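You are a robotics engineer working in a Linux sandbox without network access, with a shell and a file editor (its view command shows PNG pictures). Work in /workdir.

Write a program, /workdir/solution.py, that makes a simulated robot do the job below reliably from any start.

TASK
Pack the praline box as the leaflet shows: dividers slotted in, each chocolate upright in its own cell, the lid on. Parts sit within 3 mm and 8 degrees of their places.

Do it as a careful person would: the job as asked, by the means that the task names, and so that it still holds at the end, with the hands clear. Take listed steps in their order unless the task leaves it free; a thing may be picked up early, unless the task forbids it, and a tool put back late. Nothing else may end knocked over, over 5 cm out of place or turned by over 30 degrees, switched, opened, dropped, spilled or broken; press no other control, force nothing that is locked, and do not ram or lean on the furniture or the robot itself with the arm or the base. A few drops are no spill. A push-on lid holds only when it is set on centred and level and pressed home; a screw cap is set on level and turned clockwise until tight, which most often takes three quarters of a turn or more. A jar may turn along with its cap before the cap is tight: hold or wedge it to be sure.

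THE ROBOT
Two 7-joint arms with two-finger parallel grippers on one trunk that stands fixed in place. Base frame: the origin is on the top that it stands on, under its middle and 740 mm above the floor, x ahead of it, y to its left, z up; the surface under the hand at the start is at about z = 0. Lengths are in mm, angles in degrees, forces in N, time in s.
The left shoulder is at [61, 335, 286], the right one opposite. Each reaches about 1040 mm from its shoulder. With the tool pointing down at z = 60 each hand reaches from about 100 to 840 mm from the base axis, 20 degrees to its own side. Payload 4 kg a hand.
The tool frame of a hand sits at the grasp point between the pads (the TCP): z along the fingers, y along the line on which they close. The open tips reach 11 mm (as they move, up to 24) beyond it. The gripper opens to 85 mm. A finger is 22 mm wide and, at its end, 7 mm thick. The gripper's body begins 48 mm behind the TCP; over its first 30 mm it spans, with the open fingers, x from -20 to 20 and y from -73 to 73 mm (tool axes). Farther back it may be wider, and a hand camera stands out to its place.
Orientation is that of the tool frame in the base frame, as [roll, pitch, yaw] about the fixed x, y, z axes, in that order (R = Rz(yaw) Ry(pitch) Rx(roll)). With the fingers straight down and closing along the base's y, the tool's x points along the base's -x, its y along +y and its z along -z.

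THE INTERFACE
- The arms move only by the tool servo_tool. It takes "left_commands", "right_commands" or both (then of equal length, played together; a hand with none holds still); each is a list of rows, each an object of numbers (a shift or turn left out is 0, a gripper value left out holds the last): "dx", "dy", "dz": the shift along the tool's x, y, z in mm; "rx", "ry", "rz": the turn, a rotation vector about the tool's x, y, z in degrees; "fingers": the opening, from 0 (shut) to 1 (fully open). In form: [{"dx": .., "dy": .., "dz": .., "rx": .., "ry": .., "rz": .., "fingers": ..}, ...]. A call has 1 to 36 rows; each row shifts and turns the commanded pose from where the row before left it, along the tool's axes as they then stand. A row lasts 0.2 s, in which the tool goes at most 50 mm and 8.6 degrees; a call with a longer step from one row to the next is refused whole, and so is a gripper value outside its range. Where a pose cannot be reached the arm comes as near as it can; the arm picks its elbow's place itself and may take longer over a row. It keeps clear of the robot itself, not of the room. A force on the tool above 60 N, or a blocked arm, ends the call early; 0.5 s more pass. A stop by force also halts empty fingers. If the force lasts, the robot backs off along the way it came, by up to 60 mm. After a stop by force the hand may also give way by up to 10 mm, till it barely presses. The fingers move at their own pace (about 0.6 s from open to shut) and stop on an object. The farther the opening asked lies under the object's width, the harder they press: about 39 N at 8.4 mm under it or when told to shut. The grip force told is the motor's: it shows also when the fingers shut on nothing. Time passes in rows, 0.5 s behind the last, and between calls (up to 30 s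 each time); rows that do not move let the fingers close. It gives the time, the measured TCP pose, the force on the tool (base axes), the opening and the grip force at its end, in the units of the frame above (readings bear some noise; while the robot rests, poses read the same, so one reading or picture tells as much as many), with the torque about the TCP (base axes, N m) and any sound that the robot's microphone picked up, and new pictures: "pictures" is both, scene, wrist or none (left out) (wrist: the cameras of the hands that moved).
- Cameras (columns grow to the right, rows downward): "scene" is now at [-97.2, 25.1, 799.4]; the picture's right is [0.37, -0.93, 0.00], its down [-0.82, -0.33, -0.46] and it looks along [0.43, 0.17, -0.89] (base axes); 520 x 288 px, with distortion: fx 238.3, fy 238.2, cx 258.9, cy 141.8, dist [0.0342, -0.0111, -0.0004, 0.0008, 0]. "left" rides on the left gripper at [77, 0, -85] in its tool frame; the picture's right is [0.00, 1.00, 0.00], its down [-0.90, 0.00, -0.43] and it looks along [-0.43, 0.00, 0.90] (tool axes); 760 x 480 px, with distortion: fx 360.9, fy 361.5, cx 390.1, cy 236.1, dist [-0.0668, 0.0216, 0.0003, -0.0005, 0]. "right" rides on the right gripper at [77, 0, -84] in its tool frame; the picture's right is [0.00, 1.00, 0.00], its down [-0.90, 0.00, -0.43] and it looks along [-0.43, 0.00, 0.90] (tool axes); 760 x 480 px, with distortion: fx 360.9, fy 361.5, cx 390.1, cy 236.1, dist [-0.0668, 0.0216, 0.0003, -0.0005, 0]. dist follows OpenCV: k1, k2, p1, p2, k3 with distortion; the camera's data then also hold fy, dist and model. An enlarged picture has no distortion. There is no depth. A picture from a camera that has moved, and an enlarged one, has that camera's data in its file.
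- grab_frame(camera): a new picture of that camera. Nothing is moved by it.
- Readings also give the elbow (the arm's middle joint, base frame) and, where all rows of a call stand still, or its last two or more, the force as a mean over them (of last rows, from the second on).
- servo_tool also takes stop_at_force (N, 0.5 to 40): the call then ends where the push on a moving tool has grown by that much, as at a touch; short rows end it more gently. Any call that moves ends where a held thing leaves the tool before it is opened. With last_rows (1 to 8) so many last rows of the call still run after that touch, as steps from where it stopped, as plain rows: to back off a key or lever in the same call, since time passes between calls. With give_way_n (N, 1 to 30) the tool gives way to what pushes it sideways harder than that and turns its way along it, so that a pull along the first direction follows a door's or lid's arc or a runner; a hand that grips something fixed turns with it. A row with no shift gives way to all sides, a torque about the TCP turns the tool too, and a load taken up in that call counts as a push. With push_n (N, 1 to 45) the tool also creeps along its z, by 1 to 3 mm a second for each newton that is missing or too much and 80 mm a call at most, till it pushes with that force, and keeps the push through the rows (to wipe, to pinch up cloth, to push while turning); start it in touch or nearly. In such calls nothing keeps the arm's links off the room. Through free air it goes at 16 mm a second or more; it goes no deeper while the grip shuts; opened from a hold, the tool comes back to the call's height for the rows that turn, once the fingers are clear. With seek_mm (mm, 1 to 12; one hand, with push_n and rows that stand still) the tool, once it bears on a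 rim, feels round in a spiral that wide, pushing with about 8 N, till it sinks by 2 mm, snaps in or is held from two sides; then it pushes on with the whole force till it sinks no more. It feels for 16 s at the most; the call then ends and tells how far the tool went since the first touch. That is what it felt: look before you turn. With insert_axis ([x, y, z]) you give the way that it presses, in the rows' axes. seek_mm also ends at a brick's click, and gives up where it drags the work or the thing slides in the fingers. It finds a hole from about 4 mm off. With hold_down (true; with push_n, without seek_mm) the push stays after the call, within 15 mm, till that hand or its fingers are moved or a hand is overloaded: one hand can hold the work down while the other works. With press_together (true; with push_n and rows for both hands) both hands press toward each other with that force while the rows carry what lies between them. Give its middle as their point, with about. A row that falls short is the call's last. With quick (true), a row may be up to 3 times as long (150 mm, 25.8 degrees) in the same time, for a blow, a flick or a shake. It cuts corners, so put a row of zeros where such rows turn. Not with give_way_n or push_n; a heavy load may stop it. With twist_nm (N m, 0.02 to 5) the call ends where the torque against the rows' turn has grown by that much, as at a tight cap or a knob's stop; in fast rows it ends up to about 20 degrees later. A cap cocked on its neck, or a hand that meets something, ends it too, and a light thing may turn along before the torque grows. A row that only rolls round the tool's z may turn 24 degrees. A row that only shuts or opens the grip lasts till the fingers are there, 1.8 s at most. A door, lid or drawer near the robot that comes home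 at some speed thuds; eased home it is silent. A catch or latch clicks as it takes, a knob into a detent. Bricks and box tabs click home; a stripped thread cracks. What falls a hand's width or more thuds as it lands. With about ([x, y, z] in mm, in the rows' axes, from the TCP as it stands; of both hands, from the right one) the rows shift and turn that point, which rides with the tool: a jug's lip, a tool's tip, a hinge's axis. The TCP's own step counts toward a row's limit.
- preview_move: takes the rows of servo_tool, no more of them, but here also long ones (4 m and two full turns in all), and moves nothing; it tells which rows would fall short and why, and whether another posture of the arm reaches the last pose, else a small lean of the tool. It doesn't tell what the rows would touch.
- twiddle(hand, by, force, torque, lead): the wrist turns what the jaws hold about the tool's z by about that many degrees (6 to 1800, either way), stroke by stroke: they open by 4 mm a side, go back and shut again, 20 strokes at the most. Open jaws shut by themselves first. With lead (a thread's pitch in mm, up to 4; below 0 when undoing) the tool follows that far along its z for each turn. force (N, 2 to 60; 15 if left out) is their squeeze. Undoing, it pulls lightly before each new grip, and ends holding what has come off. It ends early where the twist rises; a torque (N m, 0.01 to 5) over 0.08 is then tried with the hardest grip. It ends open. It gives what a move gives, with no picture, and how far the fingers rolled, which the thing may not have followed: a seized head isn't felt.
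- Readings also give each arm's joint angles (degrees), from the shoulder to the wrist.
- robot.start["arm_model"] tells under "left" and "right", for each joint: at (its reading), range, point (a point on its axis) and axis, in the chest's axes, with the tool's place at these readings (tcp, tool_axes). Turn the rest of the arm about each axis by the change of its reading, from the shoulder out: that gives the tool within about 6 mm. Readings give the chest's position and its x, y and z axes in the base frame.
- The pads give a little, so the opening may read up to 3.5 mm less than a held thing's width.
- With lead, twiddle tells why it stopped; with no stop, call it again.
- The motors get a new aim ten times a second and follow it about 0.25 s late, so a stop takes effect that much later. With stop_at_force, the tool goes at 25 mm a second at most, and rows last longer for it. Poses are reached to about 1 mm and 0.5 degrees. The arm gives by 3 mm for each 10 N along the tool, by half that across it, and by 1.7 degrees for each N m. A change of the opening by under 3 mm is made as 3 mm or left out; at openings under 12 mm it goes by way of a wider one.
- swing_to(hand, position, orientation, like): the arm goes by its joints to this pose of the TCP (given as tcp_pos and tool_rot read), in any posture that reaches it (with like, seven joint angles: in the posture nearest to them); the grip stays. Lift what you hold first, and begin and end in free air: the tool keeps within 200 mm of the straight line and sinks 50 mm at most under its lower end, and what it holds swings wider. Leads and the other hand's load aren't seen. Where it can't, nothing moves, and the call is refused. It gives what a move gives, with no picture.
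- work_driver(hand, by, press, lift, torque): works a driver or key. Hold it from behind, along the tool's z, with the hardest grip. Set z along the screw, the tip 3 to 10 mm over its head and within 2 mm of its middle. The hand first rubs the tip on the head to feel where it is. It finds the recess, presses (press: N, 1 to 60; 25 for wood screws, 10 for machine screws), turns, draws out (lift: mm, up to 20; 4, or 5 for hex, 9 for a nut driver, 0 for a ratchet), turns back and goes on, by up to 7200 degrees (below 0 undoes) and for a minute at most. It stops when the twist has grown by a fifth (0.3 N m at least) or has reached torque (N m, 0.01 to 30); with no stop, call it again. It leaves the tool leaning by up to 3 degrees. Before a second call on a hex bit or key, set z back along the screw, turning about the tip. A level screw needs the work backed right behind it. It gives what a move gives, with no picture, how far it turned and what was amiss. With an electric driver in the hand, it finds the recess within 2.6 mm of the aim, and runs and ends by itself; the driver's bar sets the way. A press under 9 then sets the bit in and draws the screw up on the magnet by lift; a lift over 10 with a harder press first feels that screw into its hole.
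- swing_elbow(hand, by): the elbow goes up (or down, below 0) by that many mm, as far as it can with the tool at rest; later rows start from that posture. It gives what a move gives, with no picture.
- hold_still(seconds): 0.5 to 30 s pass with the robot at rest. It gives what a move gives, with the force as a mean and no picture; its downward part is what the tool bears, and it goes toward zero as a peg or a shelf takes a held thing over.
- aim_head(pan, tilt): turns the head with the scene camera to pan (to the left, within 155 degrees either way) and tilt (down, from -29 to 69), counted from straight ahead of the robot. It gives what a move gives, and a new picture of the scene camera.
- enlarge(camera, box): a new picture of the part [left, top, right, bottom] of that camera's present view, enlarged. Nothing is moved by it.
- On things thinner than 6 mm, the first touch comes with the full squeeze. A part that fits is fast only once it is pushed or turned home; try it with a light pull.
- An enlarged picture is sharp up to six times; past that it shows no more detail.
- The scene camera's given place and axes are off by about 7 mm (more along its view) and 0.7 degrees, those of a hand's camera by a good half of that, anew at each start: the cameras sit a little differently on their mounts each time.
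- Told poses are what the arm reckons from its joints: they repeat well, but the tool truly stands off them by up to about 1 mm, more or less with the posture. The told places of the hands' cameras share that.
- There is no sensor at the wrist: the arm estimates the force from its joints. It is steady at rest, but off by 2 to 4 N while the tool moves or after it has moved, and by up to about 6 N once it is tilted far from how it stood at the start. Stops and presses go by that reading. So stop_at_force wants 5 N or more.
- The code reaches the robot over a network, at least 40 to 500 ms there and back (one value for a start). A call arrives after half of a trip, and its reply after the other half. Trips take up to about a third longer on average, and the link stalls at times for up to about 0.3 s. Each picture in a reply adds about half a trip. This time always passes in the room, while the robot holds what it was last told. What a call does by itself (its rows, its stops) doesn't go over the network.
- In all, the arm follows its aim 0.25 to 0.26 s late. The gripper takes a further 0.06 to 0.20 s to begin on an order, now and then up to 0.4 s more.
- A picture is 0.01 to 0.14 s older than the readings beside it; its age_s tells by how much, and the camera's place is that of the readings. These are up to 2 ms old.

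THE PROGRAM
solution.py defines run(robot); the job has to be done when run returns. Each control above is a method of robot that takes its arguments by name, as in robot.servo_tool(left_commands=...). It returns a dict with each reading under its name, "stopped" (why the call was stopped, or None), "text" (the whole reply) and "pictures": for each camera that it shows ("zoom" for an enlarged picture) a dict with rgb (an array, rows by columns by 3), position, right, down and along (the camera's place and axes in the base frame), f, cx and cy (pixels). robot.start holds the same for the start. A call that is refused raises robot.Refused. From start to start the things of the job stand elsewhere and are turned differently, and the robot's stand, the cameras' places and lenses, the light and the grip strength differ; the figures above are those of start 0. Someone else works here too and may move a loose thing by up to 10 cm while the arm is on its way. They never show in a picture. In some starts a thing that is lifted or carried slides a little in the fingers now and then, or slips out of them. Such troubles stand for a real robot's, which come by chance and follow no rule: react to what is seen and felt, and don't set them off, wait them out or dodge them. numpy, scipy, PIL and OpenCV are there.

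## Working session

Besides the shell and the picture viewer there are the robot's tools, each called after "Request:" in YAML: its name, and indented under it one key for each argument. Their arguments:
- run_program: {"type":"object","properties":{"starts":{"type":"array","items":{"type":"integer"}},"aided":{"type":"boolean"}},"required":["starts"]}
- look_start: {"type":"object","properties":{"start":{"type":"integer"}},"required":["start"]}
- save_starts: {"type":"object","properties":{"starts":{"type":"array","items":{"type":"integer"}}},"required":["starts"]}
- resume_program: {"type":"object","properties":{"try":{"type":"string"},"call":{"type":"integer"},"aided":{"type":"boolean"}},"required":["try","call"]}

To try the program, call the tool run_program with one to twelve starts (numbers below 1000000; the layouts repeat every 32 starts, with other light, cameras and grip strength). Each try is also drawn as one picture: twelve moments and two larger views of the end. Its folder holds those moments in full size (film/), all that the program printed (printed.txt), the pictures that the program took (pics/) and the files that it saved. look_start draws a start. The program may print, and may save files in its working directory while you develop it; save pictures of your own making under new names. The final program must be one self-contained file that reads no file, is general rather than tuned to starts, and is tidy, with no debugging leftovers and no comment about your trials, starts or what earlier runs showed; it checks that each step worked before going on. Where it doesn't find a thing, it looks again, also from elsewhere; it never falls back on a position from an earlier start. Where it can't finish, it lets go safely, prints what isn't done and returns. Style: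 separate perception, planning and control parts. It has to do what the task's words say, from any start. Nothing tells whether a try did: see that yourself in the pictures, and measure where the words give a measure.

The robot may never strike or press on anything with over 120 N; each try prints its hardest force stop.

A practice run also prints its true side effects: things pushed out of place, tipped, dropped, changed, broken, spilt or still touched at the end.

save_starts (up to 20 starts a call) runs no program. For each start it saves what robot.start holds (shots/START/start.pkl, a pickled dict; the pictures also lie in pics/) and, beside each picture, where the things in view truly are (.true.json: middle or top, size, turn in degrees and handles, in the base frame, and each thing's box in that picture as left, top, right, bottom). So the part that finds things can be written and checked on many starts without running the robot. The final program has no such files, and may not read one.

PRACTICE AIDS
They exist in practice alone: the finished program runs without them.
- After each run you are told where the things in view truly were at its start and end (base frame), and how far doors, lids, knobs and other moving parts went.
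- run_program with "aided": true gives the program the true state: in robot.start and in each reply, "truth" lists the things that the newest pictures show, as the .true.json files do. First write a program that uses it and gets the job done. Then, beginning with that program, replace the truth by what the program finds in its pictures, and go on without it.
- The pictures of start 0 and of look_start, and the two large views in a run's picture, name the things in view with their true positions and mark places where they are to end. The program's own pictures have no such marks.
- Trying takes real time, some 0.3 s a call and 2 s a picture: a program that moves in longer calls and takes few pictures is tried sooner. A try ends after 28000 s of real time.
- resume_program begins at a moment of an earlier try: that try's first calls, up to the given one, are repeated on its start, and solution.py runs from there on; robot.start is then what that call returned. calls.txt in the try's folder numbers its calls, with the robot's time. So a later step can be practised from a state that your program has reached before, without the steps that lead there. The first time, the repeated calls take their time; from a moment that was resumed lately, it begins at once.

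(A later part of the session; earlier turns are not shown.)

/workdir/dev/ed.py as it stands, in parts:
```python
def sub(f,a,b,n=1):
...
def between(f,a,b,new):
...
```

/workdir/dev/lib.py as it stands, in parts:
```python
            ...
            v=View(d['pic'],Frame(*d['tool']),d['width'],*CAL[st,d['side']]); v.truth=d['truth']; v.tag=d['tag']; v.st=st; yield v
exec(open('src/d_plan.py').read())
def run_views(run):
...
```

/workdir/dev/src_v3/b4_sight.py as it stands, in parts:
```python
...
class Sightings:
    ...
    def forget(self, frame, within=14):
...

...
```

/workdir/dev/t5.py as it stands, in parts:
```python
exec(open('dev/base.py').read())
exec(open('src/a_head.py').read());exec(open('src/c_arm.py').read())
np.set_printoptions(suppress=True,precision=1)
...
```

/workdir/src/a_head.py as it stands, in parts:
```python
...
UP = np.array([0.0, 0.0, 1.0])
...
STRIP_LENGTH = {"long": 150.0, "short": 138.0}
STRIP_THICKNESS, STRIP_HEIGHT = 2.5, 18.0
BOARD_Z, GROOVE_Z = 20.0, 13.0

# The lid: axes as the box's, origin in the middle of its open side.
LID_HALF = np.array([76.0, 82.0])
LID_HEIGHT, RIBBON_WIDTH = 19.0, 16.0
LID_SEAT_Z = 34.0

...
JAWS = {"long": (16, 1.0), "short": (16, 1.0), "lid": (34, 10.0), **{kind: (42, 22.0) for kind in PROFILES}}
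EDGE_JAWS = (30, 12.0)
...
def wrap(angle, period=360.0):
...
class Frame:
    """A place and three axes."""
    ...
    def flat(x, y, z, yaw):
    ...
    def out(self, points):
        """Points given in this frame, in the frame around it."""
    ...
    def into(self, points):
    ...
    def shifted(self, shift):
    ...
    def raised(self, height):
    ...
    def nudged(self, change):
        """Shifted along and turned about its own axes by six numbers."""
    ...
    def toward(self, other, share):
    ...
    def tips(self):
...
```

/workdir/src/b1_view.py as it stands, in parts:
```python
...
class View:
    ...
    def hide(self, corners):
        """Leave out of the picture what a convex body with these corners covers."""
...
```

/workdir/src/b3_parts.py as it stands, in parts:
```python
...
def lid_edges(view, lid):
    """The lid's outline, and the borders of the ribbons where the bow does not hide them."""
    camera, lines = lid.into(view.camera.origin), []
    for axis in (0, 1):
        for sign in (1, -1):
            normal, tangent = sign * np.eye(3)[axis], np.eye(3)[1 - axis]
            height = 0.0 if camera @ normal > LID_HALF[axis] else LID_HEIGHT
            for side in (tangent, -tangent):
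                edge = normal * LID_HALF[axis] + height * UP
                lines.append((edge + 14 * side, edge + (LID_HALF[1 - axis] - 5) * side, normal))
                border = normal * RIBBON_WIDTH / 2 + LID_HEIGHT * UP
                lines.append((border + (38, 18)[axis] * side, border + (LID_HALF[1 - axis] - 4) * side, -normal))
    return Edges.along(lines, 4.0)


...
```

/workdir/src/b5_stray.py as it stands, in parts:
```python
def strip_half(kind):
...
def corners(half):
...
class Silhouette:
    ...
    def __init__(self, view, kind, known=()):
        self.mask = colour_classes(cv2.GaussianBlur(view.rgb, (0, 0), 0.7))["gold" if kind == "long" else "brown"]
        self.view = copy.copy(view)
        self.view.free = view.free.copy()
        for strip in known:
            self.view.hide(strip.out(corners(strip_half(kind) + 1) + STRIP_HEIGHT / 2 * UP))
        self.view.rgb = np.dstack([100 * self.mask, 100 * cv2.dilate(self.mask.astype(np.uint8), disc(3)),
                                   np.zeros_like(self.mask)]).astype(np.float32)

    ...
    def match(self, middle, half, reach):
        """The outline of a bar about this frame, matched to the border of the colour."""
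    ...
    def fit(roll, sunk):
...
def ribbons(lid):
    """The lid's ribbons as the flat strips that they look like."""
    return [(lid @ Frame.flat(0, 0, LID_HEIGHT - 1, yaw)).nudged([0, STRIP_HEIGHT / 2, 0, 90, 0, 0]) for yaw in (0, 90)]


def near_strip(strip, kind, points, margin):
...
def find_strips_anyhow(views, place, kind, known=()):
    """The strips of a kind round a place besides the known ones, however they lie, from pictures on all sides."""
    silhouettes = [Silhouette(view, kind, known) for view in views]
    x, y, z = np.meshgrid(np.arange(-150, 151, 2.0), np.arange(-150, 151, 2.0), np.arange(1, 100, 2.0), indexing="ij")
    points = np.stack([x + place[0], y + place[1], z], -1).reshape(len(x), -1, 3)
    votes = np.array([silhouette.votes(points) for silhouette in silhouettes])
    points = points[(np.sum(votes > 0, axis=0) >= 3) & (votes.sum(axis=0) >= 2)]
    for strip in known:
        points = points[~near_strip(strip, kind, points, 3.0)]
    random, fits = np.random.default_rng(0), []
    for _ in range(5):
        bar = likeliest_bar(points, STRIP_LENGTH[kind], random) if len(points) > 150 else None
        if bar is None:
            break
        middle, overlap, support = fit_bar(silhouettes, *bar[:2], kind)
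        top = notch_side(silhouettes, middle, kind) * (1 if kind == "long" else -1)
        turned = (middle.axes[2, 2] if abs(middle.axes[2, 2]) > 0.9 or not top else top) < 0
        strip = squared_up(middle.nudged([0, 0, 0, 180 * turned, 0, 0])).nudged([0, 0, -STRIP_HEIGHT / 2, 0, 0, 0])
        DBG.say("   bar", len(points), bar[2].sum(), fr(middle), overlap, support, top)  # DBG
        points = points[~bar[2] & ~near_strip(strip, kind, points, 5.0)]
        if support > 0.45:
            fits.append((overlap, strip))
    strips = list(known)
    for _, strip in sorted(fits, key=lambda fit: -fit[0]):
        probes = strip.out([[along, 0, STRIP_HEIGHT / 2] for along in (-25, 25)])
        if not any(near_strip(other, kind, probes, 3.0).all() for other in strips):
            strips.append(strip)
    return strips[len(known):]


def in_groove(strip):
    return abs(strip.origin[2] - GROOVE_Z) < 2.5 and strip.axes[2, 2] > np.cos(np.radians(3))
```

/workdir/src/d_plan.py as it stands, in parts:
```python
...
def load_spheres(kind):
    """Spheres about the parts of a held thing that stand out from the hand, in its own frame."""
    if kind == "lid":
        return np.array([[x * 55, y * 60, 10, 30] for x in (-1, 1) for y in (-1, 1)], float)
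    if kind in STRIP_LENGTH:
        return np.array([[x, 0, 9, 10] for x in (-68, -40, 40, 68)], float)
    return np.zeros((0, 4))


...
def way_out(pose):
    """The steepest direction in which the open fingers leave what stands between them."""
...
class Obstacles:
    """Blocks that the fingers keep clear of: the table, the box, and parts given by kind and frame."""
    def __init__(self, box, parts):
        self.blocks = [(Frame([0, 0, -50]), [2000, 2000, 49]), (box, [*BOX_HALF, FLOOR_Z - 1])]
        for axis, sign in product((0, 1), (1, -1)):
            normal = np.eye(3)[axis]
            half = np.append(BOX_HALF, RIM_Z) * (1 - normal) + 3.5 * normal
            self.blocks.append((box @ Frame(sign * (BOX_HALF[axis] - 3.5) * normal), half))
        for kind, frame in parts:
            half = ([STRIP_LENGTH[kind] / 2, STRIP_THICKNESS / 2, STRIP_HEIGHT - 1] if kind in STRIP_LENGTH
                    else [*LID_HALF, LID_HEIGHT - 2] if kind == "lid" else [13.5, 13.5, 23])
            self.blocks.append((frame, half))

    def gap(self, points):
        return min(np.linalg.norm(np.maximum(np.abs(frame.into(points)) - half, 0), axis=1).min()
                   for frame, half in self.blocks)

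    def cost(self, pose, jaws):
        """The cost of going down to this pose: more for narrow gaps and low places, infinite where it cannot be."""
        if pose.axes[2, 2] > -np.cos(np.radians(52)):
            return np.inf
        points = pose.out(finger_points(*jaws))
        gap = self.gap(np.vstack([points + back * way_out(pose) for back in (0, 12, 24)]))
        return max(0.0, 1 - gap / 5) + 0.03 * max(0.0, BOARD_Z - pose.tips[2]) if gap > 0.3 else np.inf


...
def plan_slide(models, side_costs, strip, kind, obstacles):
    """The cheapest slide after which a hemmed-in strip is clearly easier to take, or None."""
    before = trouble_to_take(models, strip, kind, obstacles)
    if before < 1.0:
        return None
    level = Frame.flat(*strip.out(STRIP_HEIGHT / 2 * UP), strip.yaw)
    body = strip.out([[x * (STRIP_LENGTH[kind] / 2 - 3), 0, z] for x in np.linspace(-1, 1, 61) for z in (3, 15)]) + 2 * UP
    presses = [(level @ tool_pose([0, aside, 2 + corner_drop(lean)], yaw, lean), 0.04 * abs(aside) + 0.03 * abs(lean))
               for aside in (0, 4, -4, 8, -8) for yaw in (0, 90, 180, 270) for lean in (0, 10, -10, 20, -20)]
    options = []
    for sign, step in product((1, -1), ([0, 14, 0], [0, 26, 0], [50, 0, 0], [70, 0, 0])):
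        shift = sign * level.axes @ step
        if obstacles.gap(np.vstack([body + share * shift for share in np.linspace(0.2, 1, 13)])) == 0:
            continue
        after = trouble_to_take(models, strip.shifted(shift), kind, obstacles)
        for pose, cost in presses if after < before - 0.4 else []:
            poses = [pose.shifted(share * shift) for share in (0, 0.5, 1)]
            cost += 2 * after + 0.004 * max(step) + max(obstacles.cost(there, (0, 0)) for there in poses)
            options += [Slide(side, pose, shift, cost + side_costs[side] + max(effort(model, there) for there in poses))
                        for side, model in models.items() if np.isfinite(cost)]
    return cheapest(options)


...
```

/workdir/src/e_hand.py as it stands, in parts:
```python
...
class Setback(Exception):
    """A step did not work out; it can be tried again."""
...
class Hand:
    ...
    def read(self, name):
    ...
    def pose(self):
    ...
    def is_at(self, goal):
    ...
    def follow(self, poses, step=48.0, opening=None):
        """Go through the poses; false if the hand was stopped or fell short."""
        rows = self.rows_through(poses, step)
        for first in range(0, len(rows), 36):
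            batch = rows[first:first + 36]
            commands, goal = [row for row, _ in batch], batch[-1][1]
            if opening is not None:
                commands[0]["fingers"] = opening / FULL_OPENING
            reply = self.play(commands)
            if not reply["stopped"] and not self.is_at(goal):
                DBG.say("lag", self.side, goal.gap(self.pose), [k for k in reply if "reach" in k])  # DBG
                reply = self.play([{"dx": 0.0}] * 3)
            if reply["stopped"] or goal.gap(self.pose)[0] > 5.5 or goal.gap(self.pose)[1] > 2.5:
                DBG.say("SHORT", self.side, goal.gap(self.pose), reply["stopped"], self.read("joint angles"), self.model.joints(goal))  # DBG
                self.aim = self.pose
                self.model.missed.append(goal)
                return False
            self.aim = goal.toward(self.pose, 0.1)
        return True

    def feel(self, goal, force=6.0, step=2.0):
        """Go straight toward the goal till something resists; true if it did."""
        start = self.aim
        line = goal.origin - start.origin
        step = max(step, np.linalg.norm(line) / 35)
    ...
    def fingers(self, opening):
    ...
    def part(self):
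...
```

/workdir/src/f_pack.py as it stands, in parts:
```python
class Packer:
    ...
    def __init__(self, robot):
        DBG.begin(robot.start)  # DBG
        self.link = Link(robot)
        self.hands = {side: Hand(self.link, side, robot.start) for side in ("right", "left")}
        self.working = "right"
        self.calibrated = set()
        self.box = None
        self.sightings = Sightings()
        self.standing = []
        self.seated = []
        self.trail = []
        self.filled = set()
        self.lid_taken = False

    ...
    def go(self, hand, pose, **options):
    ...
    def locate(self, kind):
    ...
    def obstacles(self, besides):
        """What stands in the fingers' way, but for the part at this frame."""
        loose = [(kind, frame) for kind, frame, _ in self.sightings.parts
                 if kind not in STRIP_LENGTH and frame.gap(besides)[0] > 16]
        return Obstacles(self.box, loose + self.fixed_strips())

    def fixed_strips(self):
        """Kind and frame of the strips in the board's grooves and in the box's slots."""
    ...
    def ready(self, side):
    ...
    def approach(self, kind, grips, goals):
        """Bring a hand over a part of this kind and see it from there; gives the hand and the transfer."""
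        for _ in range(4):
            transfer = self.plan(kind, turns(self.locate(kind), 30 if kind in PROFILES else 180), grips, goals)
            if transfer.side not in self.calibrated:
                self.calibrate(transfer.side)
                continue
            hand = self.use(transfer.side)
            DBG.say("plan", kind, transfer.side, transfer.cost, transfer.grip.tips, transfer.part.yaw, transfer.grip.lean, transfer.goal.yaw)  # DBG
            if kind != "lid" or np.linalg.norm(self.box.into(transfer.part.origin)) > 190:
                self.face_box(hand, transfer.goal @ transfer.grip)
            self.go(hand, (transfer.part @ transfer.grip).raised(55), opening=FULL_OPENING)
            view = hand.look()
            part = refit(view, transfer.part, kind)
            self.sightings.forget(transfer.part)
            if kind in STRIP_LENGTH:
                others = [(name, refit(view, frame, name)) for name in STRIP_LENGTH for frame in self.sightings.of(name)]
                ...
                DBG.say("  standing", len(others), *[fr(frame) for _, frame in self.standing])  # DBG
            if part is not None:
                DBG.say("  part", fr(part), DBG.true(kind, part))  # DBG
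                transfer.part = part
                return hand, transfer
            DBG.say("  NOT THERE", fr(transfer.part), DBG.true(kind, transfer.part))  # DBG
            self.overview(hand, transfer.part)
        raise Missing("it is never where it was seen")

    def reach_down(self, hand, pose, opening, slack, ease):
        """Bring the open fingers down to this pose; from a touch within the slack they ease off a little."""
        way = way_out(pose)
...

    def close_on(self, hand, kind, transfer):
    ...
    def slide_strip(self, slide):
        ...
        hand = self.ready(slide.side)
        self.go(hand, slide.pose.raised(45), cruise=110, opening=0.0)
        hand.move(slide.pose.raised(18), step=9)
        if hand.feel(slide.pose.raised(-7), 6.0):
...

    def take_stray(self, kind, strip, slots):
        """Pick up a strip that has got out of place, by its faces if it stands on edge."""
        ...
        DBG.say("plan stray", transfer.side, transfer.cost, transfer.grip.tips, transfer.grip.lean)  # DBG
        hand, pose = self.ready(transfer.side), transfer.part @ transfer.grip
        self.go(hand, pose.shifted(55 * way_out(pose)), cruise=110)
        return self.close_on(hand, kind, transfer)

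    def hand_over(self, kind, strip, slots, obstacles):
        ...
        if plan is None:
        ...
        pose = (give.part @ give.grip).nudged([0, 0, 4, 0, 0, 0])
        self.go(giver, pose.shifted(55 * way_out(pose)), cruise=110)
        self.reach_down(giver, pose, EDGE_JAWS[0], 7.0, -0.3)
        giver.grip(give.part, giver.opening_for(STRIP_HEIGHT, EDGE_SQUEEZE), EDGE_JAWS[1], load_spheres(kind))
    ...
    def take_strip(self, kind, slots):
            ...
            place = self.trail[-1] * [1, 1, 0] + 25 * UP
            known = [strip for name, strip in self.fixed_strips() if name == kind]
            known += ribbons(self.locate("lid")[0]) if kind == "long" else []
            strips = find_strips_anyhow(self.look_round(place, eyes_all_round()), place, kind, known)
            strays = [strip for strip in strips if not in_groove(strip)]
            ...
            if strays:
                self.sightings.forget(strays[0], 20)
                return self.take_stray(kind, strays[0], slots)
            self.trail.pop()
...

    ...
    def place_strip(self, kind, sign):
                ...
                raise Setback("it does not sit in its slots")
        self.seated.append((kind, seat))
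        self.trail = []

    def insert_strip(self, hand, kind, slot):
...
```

```bash
cd /workdir && python3 - <<'E'
import re
for run, a, b in (("030_start163", 272, 304), ("030_start184", 303, 332), ("030_start188", 26, 50)):
    calls = {int(l.split()[0]): l.split()[3] for l in open(f"runs/{run}/calls.txt") if l[0].isdigit()}
    log = {}
    for l in open(f"runs/{run}/log.txt"):
        m = re.match(r"\[(\d+) (\d+)\] (.*)", l)
        if m: log.setdefault(int(m[1]), []).append(m[3][:95])
    print(run)
    for c in range(a, b):
        if c in log or calls[c] != "servo_tool": print(c, calls[c], " ;; ".join(log.get(c, [])))
E
```

```text
030_start163
272 grab_frame   box (0.5 -0.4 0.0 | 0.0 0.0 -0.1) 0.96 0.91  ;;   over 26.4 14.0 (319.4 186.5 63.1 | -0.0 -0.1 -41.4) 
273 servo_tool   down (-0.6 -0.1 11.0 | -0.0 -0.1 -0.2) 26.4 [-1.5  0.6  1.2]
277 grab_frame   box (-0.2 0.2 0.0 | 0.0 0.0 -0.1) 1.0 0.98  ;; CELL cherry [ 1. -1.] [ 0.2  -1.08] 0.98 cherry left 60.0 14.0 
278 servo_tool lag left [1.63 0.2 ] []
279 servo_tool plan cherry right 0.46 [0.   0.   7.96] 30.0 -5.0 42.0
280 swing_elbow 
281 servo_tool lag right [4.24 0.33] []
283 servo_tool lag right [3.89 0.3 ] []
285 grab_frame   box (1.2 -0.5 0.0 | 0.0 0.0 -0.1) 1.0 0.98 
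286 servo_tool lag right [2.5  0.22] []
288 grab_frame   part (200.2 -30.7 4.0 | 0.0 0.0 30.0) 
289 servo_tool lag right [2.63 0.22] []
292 servo_tool   grip 26.4 15.9 (2.5 -1.3 29.4 | 179.9 5.0 -0.1) [ 0.4 -0.9  2. ]
293 servo_tool lag right [2.69 0.51] []
295 grab_frame   box (0.1 0.5 0.0 | 0.0 0.0 0.0) 0.98 0.79  ;;   over 26.4 15.7 (234.2 281.0 62.5 | -0.3 0.2 41.7) 
296 servo_tool   down (1.1 -1.8 13.2 | -0.3 0.2 -0.4) 26.4 [-1.1 -0.6  5.5]
298 servo_tool lag right [2.44 0.34] []
300 servo_tool lag right [1.91 0.1 ] []
302 grab_frame   box (-0.4 -0.0 0.0 | 0.0 0.0 -0.0) 1.0 1.0  ;; CELL cherry [-1.  1.] [ 5.73 -2.02] 0.9 cherry right 60.0 14.0 
303 servo_tool lag right [2.   0.22] []
030_start184
303 grab_frame   box (0.4 -0.3 0.0 | 0.0 0.0 0.0) 1.0 1.0 
306 servo_tool   pinch left [-0.  0.] (-1.5 1.3 68.9 | -179.6 -0.2 42.0) 13.6 0.0 [0.4 0.  2. ]
308 servo_tool lag left [4.31 0.47] []
310 servo_tool lag left [2.84 0.5 ] []
312 grab_frame   box (-0.1 0.4 0.0 | 0.0 0.0 0.0) 0.98 0.98 
314 servo_tool lag left [2.5  0.41] []
316 grab_frame   box (0.1 0.2 0.0 | 0.0 0.0 -0.0) 1.0 0.96 
317 servo_tool lag left [2.51 0.53] []
320 servo_tool   pinch left [0. 0.] (-1.3 0.3 67.3 | -180.0 0.1 137.8) 14.3 0.5 [-1.4  1.9  1.3]
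322 servo_tool lag left [2.72 0.08] []
324 servo_tool lag left [1.95 0.32] []
326 grab_frame   box (-0.3 -0.1 0.0 | 0.0 0.0 -0.0) 1.0 0.64  ;; CELL foil [0. 0.] [ 0.97 -0.4 ] 0.83 foil left 0.0 14.0 
327 servo_tool lag left [2.18 0.21] []
329 grab_frame   box (0.1 -0.4 0.0 | 0.0 0.0 0.0) 1.0 0.88  ;; CELL hazelnut [0. 1.] [0.58 0.6 ] 0.75 hazelnut left 0.0 14.0 
330 servo_tool lag left [2.06 0.31] []
030_start188
26 swing_elbow 
28 grab_frame 
29 servo_tool lag left [2.09 0.1 ] []
31 swing_elbow 
32 servo_tool lag right [3.6  0.22] []
34 grab_frame 
35 servo_tool lag right [4.12 0.32] []
37 grab_frame 
38 servo_tool lag right [2.86 0.67] []
40 grab_frame 
41 servo_tool lag right [3.11 0.24] []
43 grab_frame 
44 servo_tool lag right [1.85 0.42] []
46 grab_frame 
47 swing_elbow 
48 servo_tool lag right [1.64 0.22] []
```

```bash
cd /workdir && cp -r src dev/src_v4 && python3 - <<'E'
exec(open('dev/ed.py').read())
h = 'src/e_hand.py'
sub(h, '''                self.model.missed.append(goal)
                return False
            self.aim = goal.toward(self.pose, 0.1)
        return True
''', '''                self.model.missed.append(goal)
                if "force" in (reply["stopped"] or ""):
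                    raise Setback("the hand ran into something")
                return False
            self.aim = goal.toward(self.pose, 0.1)
            if not self.is_at(goal):
                self.aim = Frame(self.pose.origin, self.aim.axes)
        return True
''')
sub(h, '"""Go through the poses; false if the hand was stopped or fell short."""', '"""Go through the poses; false if the arm was blocked or fell short."""')

sub('src/a_head.py', 'BOARD_Z, GROOVE_Z = 20.0, 13.0\n', 'BOARD_Z, GROOVE_Z, GROOVE_PITCH = 20.0, 13.0, 33.1\n')
sub('src/a_head.py', 'LID_HEIGHT, RIBBON_WIDTH = 19.0, 16.0\n', 'LID_HEIGHT, RIBBON_WIDTH, BOW_TOP = 19.0, 16.0, 37.0\n')

s = 'src/b5_stray.py'
sub(s, '''        for strip in known:
            self.view.hide(strip.out(corners(strip_half(kind) + 1) + STRIP_HEIGHT / 2 * UP))''',
'''        for name, strip in known:
            self.view.hide(strip.out(corners(strip_half(name) + 1.3) + STRIP_HEIGHT / 2 * UP))''')
sub(s, '''    return [(lid @ Frame.flat(0, 0, LID_HEIGHT - 1, yaw)).nudged([0, STRIP_HEIGHT / 2, 0, 90, 0, 0]) for yaw in (0, 90)]''',
'''    return [("long", (lid @ Frame.flat(0, 0, LID_HEIGHT - 1, yaw)).nudged([0, STRIP_HEIGHT / 2, 0, 90, 0, 0]))
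            for yaw in (0, 90)]''')
sub(s, '''    for strip in known:
        points = points[~near_strip(strip, kind, points, 3.0)]''', '''    for name, strip in known:
        points = points[~near_strip(strip, name, points, 3.0)]''')
sub(s, '''    strips = list(known)
    for _, strip in sorted(fits, key=lambda fit: -fit[0]):
        probes = strip.out([[along, 0, STRIP_HEIGHT / 2] for along in (-25, 25)])
        if not any(near_strip(other, kind, probes, 3.0).all() for other in strips):
            strips.append(strip)
    return strips[len(known):]
''', '''    strips = list(known)
    for _, strip in sorted(fits, key=lambda fit: -fit[0]):
        probes = strip.out([[along, 0, STRIP_HEIGHT / 2] for along in (-25, 25)])
        if not any(near_strip(other, name, probes, 3.0).all() for name, other in strips):
            strips.append((kind, strip))
    return [strip for _, strip in strips[len(known):]]
''')
sub(s, '''def in_groove(strip):
    return abs(strip.origin[2] - GROOVE_Z) < 2.5 and strip.axes[2, 2] > np.cos(np.radians(3))
''', '''def in_groove(strip):
    return abs(strip.origin[2] - GROOVE_Z) < 2.5 and strip.axes[2, 2] > np.cos(np.radians(3))


def neighbours(strip, others):
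    """Of roughly known strips, those in the grooves beside a well measured one, placed by the grooves' pitch."""
    grooves = {}
    for kind, other in others:
        along, aside, _ = strip.into(other.origin)
        if abs(along) < 20 and abs(wrap(aside, GROOVE_PITCH)) < 11 and abs(wrap(other.yaw - strip.yaw, 180)) < 6:
            grooves[round(aside / GROOVE_PITCH)] = kind
    return [(kind, strip.nudged([0, count * GROOVE_PITCH, 0, 0, 0, 0])) for count, kind in grooves.items() if count]
''')

p = 'src/d_plan.py'
sub(p, '''            self.blocks.append((frame, half))

    def gap(self, points):
        return min(np.linalg.norm(np.maximum(np.abs(frame.into(points)) - half, 0), axis=1).min()
                   for frame, half in self.blocks)
''', '''            self.blocks += [(frame, half)] + [(frame, [30, 15, BOW_TOP])] * (kind == "lid")

    def gap(self, points, radii=0.0):
        return min(np.min(np.linalg.norm(np.maximum(np.abs(frame.into(points)) - half, 0), axis=1) - radii)
                   for frame, half in self.blocks)
''')
sub(p, '''        if pose.axes[2, 2] > -np.cos(np.radians(52)):
            return np.inf
''', '''        if pose.axes[2, 2] > -np.cos(np.radians(52)) or self.gap(pose.out(HAND_SPHERES[:, :3]), HAND_SPHERES[:, 3]) < 0:
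            return np.inf
''')

f = 'src/f_pack.py'
sub(f, '''        self.trail = []
        self.filled''', '''        self.trail, self.next_trail = [], []
        self.filled''')
sub(f, '''        return Obstacles(self.box, loose + self.fixed_strips())
''', '''        return Obstacles(self.box, loose + [part for part in self.fixed_strips() if part[1] is not besides])
''')
between(f, '''            if kind in STRIP_LENGTH:
                others''', '''            if part is not None:''', '')
sub(f, '''                transfer.part = part
                return hand, transfer
''', '''                transfer.part = part
                if kind in STRIP_LENGTH:
                    seen = [(name, frame) for name in STRIP_LENGTH for frame in self.sightings.of(name)]
                    self.standing = neighbours(part, seen + self.standing)
                    DBG.say("  standing", len(seen), *[fr(frame) for _, frame in self.standing])  # DBG
                return hand, transfer
''')
sub(f, '''    def reach_down(self, hand''', '''    def hover(self, hand, pose, opening):
        """Go to a safe height over a pose that may be tilted, with the fingers set for it."""
        hand.fingers(opening)
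        above = pose.shifted(45 * way_out(pose))
        self.go(hand, above.raised(max(10.0, 95 - above.tips[2])), cruise=110)

    def reach_down(self, hand''')
sub(f, '''        self.go(hand, slide.pose.raised(45), cruise=110, opening=0.0)
''', '''        self.hover(hand, slide.pose, 0.0)
''')
sub(f, '''        hand, pose = self.ready(transfer.side), transfer.part @ transfer.grip
        self.go(hand, pose.shifted(55 * way_out(pose)), cruise=110)
        return self.close_on(hand, kind, transfer)
''', '''        hand = self.ready(transfer.side)
        self.hover(hand, transfer.part @ transfer.grip, JAWS[kind][0])
        return self.close_on(hand, kind, transfer)

    def take_stray_or_twin(self, kind, stray, slots):
        """A stray strip that lies close by one of its kind in a groove is left for later, and that one is taken."""
        for name, twin in self.standing:
            if name == kind and not self.next_trail and near_strip(twin, kind, stray.out(STRIP_HEIGHT / 2 * UP), 28):
                self.next_trail = [stray.origin]
                DBG.say("plan twin", fr(twin))  # DBG
                taken = self.take_stray(kind, twin, slots)
                self.standing.remove((name, twin))
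                self.sightings.forget(twin)
                return taken
        return self.take_stray(kind, stray, slots)
''')
sub(f, '''        self.go(giver, pose.shifted(55 * way_out(pose)), cruise=110)
''', '''        self.hover(giver, pose, EDGE_JAWS[0])
''')
sub(f, '''            known = [strip for name, strip in self.fixed_strips() if name == kind]
            known += ribbons(self.locate("lid")[0]) if kind == "long" else []
''', '''            known = self.fixed_strips() + (ribbons(self.locate("lid")[0]) if kind == "long" else [])
''')
sub(f, '''                self.sightings.forget(strays[0], 20)
                return self.take_stray(kind, strays[0], slots)''', '''                self.sightings.forget(strays[0], 20)
                return self.take_stray_or_twin(kind, strays[0], slots)''')
sub(f, '''        self.seated.append((kind, seat))
        self.trail = []
''', '''        self.seated.append((kind, seat))
        self.trail, self.next_trail = self.next_trail, []
''')
E
diff -r src dev/src_v4 | head -150 | cut -c1-160 | grep -c .; grep -n 'between\|def sub' -A8 dev/ed.py | head -30; sed -n '/def approach/,/def hover/p' src/f_pack.py
```

```text
138
1:def sub(f,a,b,n=1):
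2-    s=open(f).read(); assert s.count(a)>=1,(f,a); open(f,'w').write(s.replace(a,b) if n==0 else s.replace(a,b,n))
3:def between(f,a,b,new):
4-    s=open(f).read(); i=s.index(a); j=len(s) if b is None else s.index(b,i); open(f,'w').write(s[:i]+new+s[j:])
    def approach(self, kind, grips, goals):
        """Bring a hand over a part of this kind and see it from there; gives the hand and the transfer."""
        for _ in range(4):
            transfer = self.plan(kind, turns(self.locate(kind), 30 if kind in PROFILES else 180), grips, goals)
            if transfer.side not in self.calibrated:
                self.calibrate(transfer.side)
                continue
            hand = self.use(transfer.side)
            DBG.say("plan", kind, transfer.side, transfer.cost, transfer.grip.tips, transfer.part.yaw, transfer.grip.lean, transfer.goal.yaw)  # DBG
            if kind != "lid" or np.linalg.norm(self.box.into(transfer.part.origin)) > 190:
                self.face_box(hand, transfer.goal @ transfer.grip)
            self.go(hand, (transfer.part @ transfer.grip).raised(55), opening=FULL_OPENING)
            view = hand.look()
            part = refit(view, transfer.part, kind)
            self.sightings.forget(transfer.part)
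            if part is not None:
                DBG.say("  part", fr(part), DBG.true(kind, part))  # DBG
                transfer.part = part
                if kind in STRIP_LENGTH:
                    seen = [(name, frame) for name in STRIP_LENGTH for frame in self.sightings.of(name)]
                    self.standing = neighbours(part, seen + self.standing)
                    DBG.say("  standing", len(seen), *[fr(frame) for _, frame in self.standing])  # DBG
                return hand, transfer
            DBG.say("  NOT THERE", fr(transfer.part), DBG.true(kind, transfer.part))  # DBG
            self.overview(hand, transfer.part)
        raise Missing("it is never where it was seen")

    def hover(self, hand, pose, opening):
```

```bash
cd /workdir && python3 - <<'E'
exec(open('dev/ed.py').read())
p = 'src/d_plan.py'
sub(p, '''[(frame, [30, 15, BOW_TOP])] * (kind == "lid")''', '''[(frame, BOW_REACH)] * (kind == "lid")''')
sub('src/a_head.py', 'LID_HEIGHT, RIBBON_WIDTH, BOW_TOP = 19.0, 16.0, 37.0\n', 'LID_HEIGHT, RIBBON_WIDTH = 19.0, 16.0\nBOW_REACH = np.array([18.0, 38.0, 36.0])\n')
sub('src/b3_parts.py', '(38, 18)[axis] * side', 'BOW_REACH[1 - axis] * side')
sub(p, '''    if before < 1.0:
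        return None''', '''    if before < 1.0 or abs(strip.axes[2, 2]) > 0.9:
        return None''')
E
python3 build.py dev/x21.py && python3 -c "import ast;ast.parse(open('solution.py').read())"
```

```text
2228 lines
```

Request:
run_program:
  starts: [181,182,188,151,155,160,166,169]
  aided: true

```text
start 181: the program ran to its end; ended at 2548 s after 1349 calls; force stops 0; side effects: none; picture: runs/036_start181/film.png
truly, at the start (base frame, mm): long divider strip middle [143.0, 130.0, 22.0], turned -93.0 degrees; long divider strip middle [176.0, 129.0, 22.0], turned -93.0 degrees; short divider strip middle [209.0, 127.0, 22.0], turned -93.0 degrees; short divider strip middle [242.0, 126.0, 22.0], turned -93.0 degrees; ribboned lid middle [344.0, 121.0, 38.0], turned -93.0 degrees; cherry bonbon middle [245.0, -454.0, 16.0], turned -93.0 degrees; pistachio praline middle [238.0, -614.0, 16.0], turned -53.0 degrees; white truffle middle [242.0, -534.0, 16.0], turned -13.0 degrees; hazelnut praline middle [322.0, -538.0, 16.0], turned 27.0 degrees; foil bonbon middle [318.0, -618.0, 16.0], turned 67.0 degrees; hazelnut praline middle [325.0, -458.0, 16.0], turned 107.0 degrees; praline leaflet middle [563.0, -192.0, 133.0], turned -93.0 degrees; praline box middle [325.0, -215.0, 34.0], turned -90.0 degrees; packing jig middle [325.0, -215.0, 13.0], turned -90.0 degrees; praline tray middle [262.0, -535.0, 6.0], turned -93.0 degrees; divider board middle [275.0, 125.0, 10.0], turned -93.0 degrees
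truly, at the end (base frame, mm): long divider strip middle [348.0, -216.0, 31.0], turned 90.0 degrees; long divider strip middle [302.0, -216.0, 31.0], turned 90.0 degrees; short divider strip middle [325.0, -192.0, 31.0], turned 180.0 degrees; short divider strip middle [433.0, 70.0, 1.0], turned -92.0 degrees; ribboned lid middle [343.0, 122.0, 38.0], turned -93.0 degrees; cherry bonbon middle [245.0, -454.0, 16.0], turned -93.0 degrees; pistachio praline middle [238.0, -614.0, 16.0], turned -53.0 degrees; white truffle middle [242.0, -534.0, 16.0], turned -13.0 degrees; hazelnut praline middle [322.0, -538.0, 16.0], turned 27.0 degrees; foil bonbon middle [318.0, -618.0, 16.0], turned 67.0 degrees; hazelnut praline middle [325.0, -458.0, 16.0], turned 107.0 degrees; white truffle middle [172.0, -531.0, 16.0], turned 147.0 degrees; pistachio praline middle [168.0, -611.0, 16.0], turned -173.0 degrees; cherry bonbon middle [175.0, -451.0, 16.0], turned -133.0 degrees; fountain auger middle [215.0, 860.0, 104.0], turned -90.0 degrees; praline tray middle [262.0, -535.0, 6.0], turned -93.0 degrees
long divider: test drop
long divider: it lay hemmed in and had to be slid clear
long divider: test drop
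long divider: it does not sit in its slots
short divider: test drop
short divider: it does not sit in its slots
short divider: it is not to be seen
short divider: it is not to be seen
short divider: it is not to be seen
short divider: it is not to be seen
short divider: it is not to be seen
short divider: it is not to be seen
short divider: it is not to be seen
short divider: it is not to be seen
undone ['1 of the dividers', 'the pralines', 'the lid']

start 182: the program ran to its end; ended at 799 s after 399 calls; force stops 0; side effects: none; picture: runs/036_start182/film.png
truly, at the start (base frame, mm): long divider strip middle [195.0, 281.0, 22.0], turned -84.0 degrees; long divider strip middle [227.0, 285.0, 22.0], turned -84.0 degrees; short divider strip middle [260.0, 288.0, 22.0], turned -84.0 degrees; short divider strip middle [293.0, 292.0, 22.0], turned -84.0 degrees; ribboned lid middle [395.0, 304.0, 38.0], turned -84.0 degrees; cherry bonbon middle [309.0, -230.0, 16.0], turned -96.0 degrees; pistachio praline middle [293.0, -389.0, 16.0], turned -56.0 degrees; white truffle middle [301.0, -309.0, 16.0], turned -16.0 degrees; hazelnut praline middle [380.0, -317.0, 16.0], turned 24.0 degrees; foil bonbon middle [372.0, -397.0, 16.0], turned 64.0 degrees; hazelnut praline middle [389.0, -238.0, 16.0], turned 104.0 degrees; white truffle middle [231.0, -302.0, 16.0], turned 144.0 degrees; pistachio praline middle [223.0, -381.0, 16.0], turned -176.0 degrees; cherry bonbon middle [240.0, -222.0, 16.0], turned -136.0 degrees; praline leaflet middle [610.0, -59.0, 133.0], turned -92.0 degrees; praline tray middle [321.0, -311.0, 6.0], turned -96.0 degrees
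truly, at the end (base frame, mm): long divider strip middle [335.0, 123.0, 1.0], turned 7.0 degrees; long divider strip middle [346.0, -17.0, 31.0], turned -90.0 degrees; short divider strip middle [260.0, 288.0, 22.0], turned -84.0 degrees; short divider strip middle [293.0, 292.0, 22.0], turned -84.0 degrees; ribboned lid middle [395.0, 304.0, 38.0], turned -84.0 degrees; cherry bonbon middle [309.0, -230.0, 16.0], turned -96.0 degrees; pistachio praline middle [293.0, -389.0, 16.0], turned -56.0 degrees; white truffle middle [301.0, -309.0, 16.0], turned -16.0 degrees; hazelnut praline middle [380.0, -317.0, 16.0], turned 24.0 degrees; foil bonbon middle [372.0, -397.0, 16.0], turned 64.0 degrees; hazelnut praline middle [389.0, -238.0, 16.0], turned 104.0 degrees; white truffle middle [231.0, -302.0, 16.0], turned 144.0 degrees; pistachio praline middle [223.0, -381.0, 16.0], turned -176.0 degrees; cherry bonbon middle [240.0, -222.0, 16.0], turned -136.0 degrees
long divider: test drop
long divider: the fingers closed on nothing
long divider: test drop
long divider: the fingers met something
long divider: the fingers met something
long divider: the fingers met something
long divider: the fingers met something
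long divider: the fingers met something
long divider: the fingers met something
undone ['3 of the dividers', 'the pralines', 'the lid']

start 188: the program ran to its end; ended at 1257 s after 625 calls; force stops 0; side effects: none; picture: runs/036_start188/film.png
truly, at the start (base frame, mm): long divider strip middle [201.0, 362.0, 22.0], turned -86.0 degrees; long divider strip middle [234.0, 365.0, 22.0], turned -86.0 degrees; short divider strip middle [266.0, 368.0, 22.0], turned -86.0 degrees; short divider strip middle [299.0, 370.0, 22.0], turned -86.0 degrees; ribboned lid middle [402.0, 378.0, 38.0], turned -86.0 degrees; cherry bonbon middle [294.0, -151.0, 16.0], turned -99.0 degrees; pistachio praline middle [268.0, -309.0, 16.0], turned -59.0 degrees; white truffle middle [281.0, -230.0, 16.0], turned -19.0 degrees; hazelnut praline middle [360.0, -243.0, 16.0], turned 21.0 degrees; foil bonbon middle [347.0, -322.0, 16.0], turned 61.0 degrees; hazelnut praline middle [373.0, -164.0, 16.0], turned 101.0 degrees; white truffle middle [212.0, -219.0, 16.0], turned 141.0 degrees; pistachio praline middle [199.0, -298.0, 16.0], turned -179.0 degrees; cherry bonbon middle [225.0, -140.0, 16.0], turned -139.0 degrees; praline leaflet middle [616.0, 74.0, 133.0], turned -88.0 degrees; praline tray middle [301.0, -234.0, 6.0], turned -99.0 degrees
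truly, at the end (base frame, mm): ribboned lid middle [326.0, 85.0, 52.0], turned 90.0 degrees; cherry bonbon middle [294.0, -151.0, 16.0], turned -99.0 degrees; pistachio praline middle [268.0, -309.0, 16.0], turned -59.0 degrees; white truffle middle [281.0, -230.0, 16.0], turned -19.0 degrees; hazelnut praline middle [360.0, -243.0, 16.0], turned 21.0 degrees; foil bonbon middle [347.0, -322.0, 16.0], turned 61.0 degrees; hazelnut praline middle [373.0, -164.0, 16.0], turned 101.0 degrees; white truffle middle [212.0, -219.0, 16.0], turned 141.0 degrees; pistachio praline middle [199.0, -298.0, 16.0], turned -179.0 degrees; cherry bonbon middle [225.0, -140.0, 16.0], turned -139.0 degrees
long divider: test drop
long divider: it lay hemmed in and had to be slid clear
long divider: test drop
long divider: the fingers closed on nothing
long divider: it slipped out of the fingers
long divider: it slipped out of the fingers
long divider: it slipped out of the fingers
long divider: the fingers closed on nothing
short divider: test drop
short divider: it lay hemmed in and had to be slid clear
undone []

start 151: the program ran to its end; ended at 913 s after 455 calls; force stops 0; side effects: none; picture: runs/036_start151/film.png
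truly, at the start (base frame, mm): long divider strip middle [209.0, 388.0, 22.0], turned -84.0 degrees; long divider strip middle [242.0, 391.0, 22.0], turned -84.0 degrees; short divider strip middle [275.0, 394.0, 22.0], turned -84.0 degrees; short divider strip middle [308.0, 397.0, 22.0], turned -84.0 degrees; ribboned lid middle [410.0, 407.0, 38.0], turned -84.0 degrees; cherry bonbon middle [286.0, -166.0, 16.0], turned -74.0 degrees; pistachio praline middle [331.0, -319.0, 16.0], turned -34.0 degrees; white truffle middle [309.0, -242.0, 16.0], turned 6.0 degrees; hazelnut praline middle [385.0, -220.0, 16.0], turned 46.0 degrees; foil bonbon middle [408.0, -297.0, 16.0], turned 86.0 degrees; hazelnut praline middle [363.0, -143.0, 16.0], turned 126.0 degrees; white truffle middle [241.0, -262.0, 16.0], turned 166.0 degrees; pistachio praline middle [264.0, -339.0, 16.0], turned -154.0 degrees; cherry bonbon middle [219.0, -185.0, 16.0], turned -114.0 degrees; praline leaflet middle [629.0, 85.0, 133.0], turned -90.0 degrees; praline box middle [325.0, 85.0, 34.0], turned -90.0 degrees
truly, at the end (base frame, mm): ribboned lid middle [325.0, 86.0, 52.0], turned -90.0 degrees; cherry bonbon middle [286.0, -166.0, 16.0], turned -74.0 degrees; pistachio praline middle [331.0, -319.0, 16.0], turned -34.0 degrees; white truffle middle [309.0, -242.0, 16.0], turned 6.0 degrees; hazelnut praline middle [385.0, -220.0, 16.0], turned 46.0 degrees; foil bonbon middle [408.0, -297.0, 16.0], turned 86.0 degrees; hazelnut praline middle [363.0, -143.0, 16.0], turned 126.0 degrees; white truffle middle [241.0, -262.0, 16.0], turned 166.0 degrees; pistachio praline middle [264.0, -339.0, 16.0], turned -154.0 degrees; cherry bonbon middle [219.0, -185.0, 16.0], turned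 -114.0 degrees; divider board middle [341.0, 400.0, 10.0], turned -85.0 degrees
long divider: test drop
long divider: it lay hemmed in and had to be slid clear
long divider: test drop
long divider: the hand could not get there
short divider: test drop
undone []

start 155: the program ran to its end; ended at 678 s after 295 calls; force stops 0; side effects: none; picture: runs/036_start155/film.png
truly, at the start (base frame, mm): long divider strip middle [199.0, 406.0, 22.0], turned -79.0 degrees; long divider strip middle [231.0, 413.0, 22.0], turned -79.0 degrees; short divider strip middle [264.0, 419.0, 22.0], turned -79.0 degrees; short divider strip middle [296.0, 426.0, 22.0], turned -79.0 degrees; ribboned lid middle [397.0, 446.0, 38.0], turned -79.0 degrees; cherry bonbon middle [317.0, -60.0, 16.0], turned -91.0 degrees; pistachio praline middle [315.0, -220.0, 16.0], turned -51.0 degrees; white truffle middle [316.0, -140.0, 16.0], turned -11.0 degrees; hazelnut praline middle [396.0, -141.0, 16.0], turned 29.0 degrees; foil bonbon middle [395.0, -221.0, 16.0], turned 69.0 degrees; hazelnut praline middle [397.0, -61.0, 16.0], turned 109.0 degrees; white truffle middle [246.0, -139.0, 16.0], turned 149.0 degrees; pistachio praline middle [245.0, -219.0, 16.0], turned -171.0 degrees; cherry bonbon middle [247.0, -59.0, 16.0], turned -131.0 degrees; divider board middle [329.0, 432.0, 10.0], turned -79.0 degrees; praline leaflet middle [618.0, 100.0, 133.0], turned -89.0 degrees
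truly, at the end (base frame, mm): long divider strip middle [198.0, 406.0, 22.0], turned -79.0 degrees; long divider strip middle [264.0, 352.0, 21.0], turned -81.0 degrees; short divider strip middle [264.0, 419.0, 22.0], turned -79.0 degrees; short divider strip middle [295.0, 425.0, 22.0], turned -79.0 degrees; ribboned lid middle [396.0, 446.0, 38.0], turned -79.0 degrees; cherry bonbon middle [317.0, -60.0, 16.0], turned -91.0 degrees; pistachio praline middle [315.0, -220.0, 16.0], turned -51.0 degrees; white truffle middle [316.0, -140.0, 16.0], turned -11.0 degrees; hazelnut praline middle [396.0, -141.0, 16.0], turned 29.0 degrees; foil bonbon middle [395.0, -221.0, 16.0], turned 69.0 degrees; hazelnut praline middle [397.0, -61.0, 16.0], turned 109.0 degrees; white truffle middle [246.0, -139.0, 16.0], turned 149.0 degrees; pistachio praline middle [245.0, -219.0, 16.0], turned -171.0 degrees; cherry bonbon middle [247.0, -59.0, 16.0], turned -131.0 degrees; divider board middle [329.0, 432.0, 10.0], turned -79.0 degrees
long divider: test drop
long divider: it lies where the fingers cannot take it
long divider: it lies where the fingers cannot take it
long divider: it lies where the fingers cannot take it
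long divider: it lay hemmed in and had to be slid clear
long divider: it slipped out of the fingers
long divider: it slipped out of the fingers
long divider: it slipped out of the fingers
undone ['4 of the dividers', 'the pralines', 'the lid']

start 160: the program ran to its end; ended at 566 s after 259 calls; force stops 0; side effects: none; picture: runs/036_start160/film.png
truly, at the start (base frame, mm): short divider strip middle [251.0, 539.0, 22.0], turned -93.0 degrees; short divider strip middle [284.0, 537.0, 22.0], turned -93.0 degrees; ribboned lid middle [387.0, 532.0, 38.0], turned -93.0 degrees; cherry bonbon middle [219.0, -45.0, 16.0], turned -83.0 degrees; pistachio praline middle [237.0, -203.0, 16.0], turned -43.0 degrees; white truffle middle [228.0, -124.0, 16.0], turned -3.0 degrees; hazelnut praline middle [308.0, -115.0, 16.0], turned 37.0 degrees; foil bonbon middle [317.0, -194.0, 16.0], turned 77.0 degrees; hazelnut praline middle [298.0, -35.0, 16.0], turned 117.0 degrees; white truffle middle [159.0, -132.0, 16.0], turned 157.0 degrees; pistachio praline middle [168.0, -212.0, 16.0], turned -163.0 degrees; cherry bonbon middle [149.0, -53.0, 16.0], turned -123.0 degrees; divider board middle [318.0, 535.0, 10.0], turned -93.0 degrees; praline leaflet middle [584.0, 141.0, 133.0], turned -87.0 degrees; praline tray middle [248.0, -122.0, 6.0], turned -83.0 degrees; praline box middle [325.0, 185.0, 34.0], turned -90.0 degrees
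truly, at the end (base frame, mm): long divider strip middle [185.0, 542.0, 22.0], turned -93.0 degrees; long divider strip middle [241.0, 537.0, 21.0], turned -93.0 degrees; short divider strip middle [252.0, 539.0, 22.0], turned -93.0 degrees; short divider strip middle [284.0, 537.0, 22.0], turned -93.0 degrees; ribboned lid middle [374.0, 532.0, 38.0], turned -93.0 degrees; cherry bonbon middle [219.0, -45.0, 16.0], turned -83.0 degrees; pistachio praline middle [237.0, -203.0, 16.0], turned -43.0 degrees; white truffle middle [228.0, -124.0, 16.0], turned -3.0 degrees; hazelnut praline middle [308.0, -115.0, 16.0], turned 37.0 degrees; foil bonbon middle [317.0, -194.0, 16.0], turned 77.0 degrees; hazelnut praline middle [298.0, -35.0, 16.0], turned 117.0 degrees; white truffle middle [159.0, -132.0, 16.0], turned 157.0 degrees; pistachio praline middle [168.0, -212.0, 16.0], turned -163.0 degrees; cherry bonbon middle [149.0, -53.0, 16.0], turned -123.0 degrees; divider board middle [318.0, 535.0, 10.0], turned -93.0 degrees
long divider: test drop
long divider: it lies where the fingers cannot take it
long divider: it lies where the fingers cannot take it
long divider: it lies where the fingers cannot take it
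long divider: it lies where the fingers cannot take it
long divider: it lies where the fingers cannot take it
long divider: it lies where the fingers cannot take it
long divider: it lies where the fingers cannot take it
undone ['4 of the dividers', 'the pralines', 'the lid']

start 166: the program ran to its end; ended at 2760 s after 1547 calls; force stops 2, the hardest at 60 N; side effects: none; picture: runs/036_start166/film.png
truly, at the start (base frame, mm): long divider strip middle [128.0, 108.0, 22.0], turned -94.0 degrees; long divider strip middle [161.0, 105.0, 22.0], turned -94.0 degrees; short divider strip middle [193.0, 103.0, 22.0], turned -94.0 degrees; short divider strip middle [226.0, 101.0, 22.0], turned -94.0 degrees; ribboned lid middle [329.0, 93.0, 38.0], turned -94.0 degrees; cherry bonbon middle [316.0, -477.0, 16.0], turned -114.0 degrees; white truffle middle [283.0, -550.0, 16.0], turned -34.0 degrees; hazelnut praline middle [356.0, -583.0, 16.0], turned 6.0 degrees; foil bonbon middle [323.0, -656.0, 16.0], turned 46.0 degrees; hazelnut praline middle [389.0, -510.0, 16.0], turned 86.0 degrees; cherry bonbon middle [252.0, -448.0, 16.0], turned -154.0 degrees; praline tray middle [301.0, -558.0, 6.0], turned -114.0 degrees; praline box middle [325.0, -215.0, 34.0], turned -90.0 degrees; praline leaflet middle [615.0, -209.0, 133.0], turned -91.0 degrees; packing jig middle [325.0, -215.0, 13.0], turned -90.0 degrees; divider board middle [260.0, 98.0, 10.0], turned -94.0 degrees
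truly, at the end (base frame, mm): long divider strip middle [304.0, -216.0, 31.0], turned 90.0 degrees; long divider strip middle [349.0, -216.0, 31.0], turned 90.0 degrees; short divider strip middle [326.0, -191.0, 31.0], turned 0.0 degrees; short divider strip middle [226.0, 101.0, 22.0], turned -94.0 degrees; ribboned lid middle [303.0, 96.0, 38.0], turned -94.0 degrees; cherry bonbon middle [316.0, -477.0, 16.0], turned -114.0 degrees; pistachio praline middle [250.0, -623.0, 16.0], turned -74.0 degrees; white truffle middle [283.0, -550.0, 16.0], turned -34.0 degrees; hazelnut praline middle [356.0, -583.0, 16.0], turned 6.0 degrees; foil bonbon middle [323.0, -656.0, 16.0], turned 46.0 degrees; hazelnut praline middle [389.0, -510.0, 16.0], turned 86.0 degrees; white truffle middle [219.0, -521.0, 16.0], turned 126.0 degrees; pistachio praline middle [186.0, -594.0, 16.0], turned 166.0 degrees; cherry bonbon middle [252.0, -448.0, 16.0], turned -154.0 degrees; praline tray middle [301.0, -558.0, 6.0], turned -114.0 degrees; fountain column middle [215.0, 985.0, 105.0], turned -90.0 degrees
long divider: test drop
long divider: it slipped out of the fingers
long divider: it lies where the fingers cannot take it
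long divider: the fingers closed on nothing
long divider: the fingers met something
long divider: the fingers met something
long divider: the fingers closed on nothing
long divider: test drop
short divider: test drop
short divider: it lies where the fingers cannot take it
short divider: it lay hemmed in and had to be slid clear
short divider: it slipped out of the fingers
short divider: it is not to be seen
short divider: it is not to be seen
short divider: it is not to be seen
short divider: it is not to be seen
short divider: it is not to be seen
short divider: it is not to be seen
short divider: it is not to be seen
short divider: it is not to be seen
undone ['1 of the dividers', 'the pralines', 'the lid']

start 169: the program ran to its end; ended at 473 s after 231 calls; force stops 0; side effects: none; picture: runs/036_start169/film.png
truly, at the start (base frame, mm): long divider strip middle [206.0, 61.0, 22.0], turned -84.0 degrees; long divider strip middle [238.0, 65.0, 22.0], turned -84.0 degrees; short divider strip middle [271.0, 68.0, 22.0], turned -84.0 degrees; short divider strip middle [304.0, 72.0, 22.0], turned -84.0 degrees; ribboned lid middle [406.0, 83.0, 38.0], turned -84.0 degrees; cherry bonbon middle [240.0, -475.0, 16.0], turned -83.0 degrees; pistachio praline middle [260.0, -634.0, 16.0], turned -43.0 degrees; white truffle middle [250.0, -555.0, 16.0], turned -3.0 degrees; hazelnut praline middle [329.0, -544.0, 16.0], turned 37.0 degrees; foil bonbon middle [340.0, -624.0, 16.0], turned 77.0 degrees; hazelnut praline middle [319.0, -465.0, 16.0], turned 117.0 degrees; white truffle middle [180.0, -564.0, 16.0], turned 157.0 degrees; pistachio praline middle [191.0, -643.0, 16.0], turned -163.0 degrees; cherry bonbon middle [170.0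, -484.0, 16.0], turned -123.0 degrees; praline leaflet middle [622.0, -214.0, 133.0], turned -88.0 degrees; praline tray middle [270.0, -552.0, 6.0], turned -83.0 degrees
truly, at the end (base frame, mm): long divider strip middle [206.0, 61.0, 22.0], turned -84.0 degrees; long divider strip middle [294.0, 71.0, 21.0], turned -84.0 degrees; short divider strip middle [271.0, 68.0, 22.0], turned -84.0 degrees; short divider strip middle [305.0, 72.0, 22.0], turned -84.0 degrees; ribboned lid middle [398.0, 84.0, 38.0], turned -83.0 degrees; cherry bonbon middle [240.0, -475.0, 16.0], turned -83.0 degrees; pistachio praline middle [260.0, -634.0, 16.0], turned -43.0 degrees; white truffle middle [250.0, -555.0, 16.0], turned -3.0 degrees; hazelnut praline middle [329.0, -544.0, 16.0], turned 37.0 degrees; foil bonbon middle [340.0, -624.0, 16.0], turned 77.0 degrees; hazelnut praline middle [319.0, -465.0, 16.0], turned 117.0 degrees; white truffle middle [180.0, -564.0, 16.0], turned 157.0 degrees; pistachio praline middle [191.0, -643.0, 16.0], turned -163.0 degrees; cherry bonbon middle [170.0, -484.0, 16.0], turned -123.0 degrees; praline tray middle [270.0, -552.0, 6.0], turned -83.0 degrees
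long divider: test drop
long divider: it lies where the fingers cannot take it
long divider: it lies where the fingers cannot take it
long divider: it lies where the fingers cannot take it
long divider: it lies where the fingers cannot take it
long divider: it lies where the fingers cannot take it
long divider: it lies where the fingers cannot take it
long divider: it lies where the fingers cannot take it
undone ['4 of the dividers', 'the pralines', 'the lid']
```

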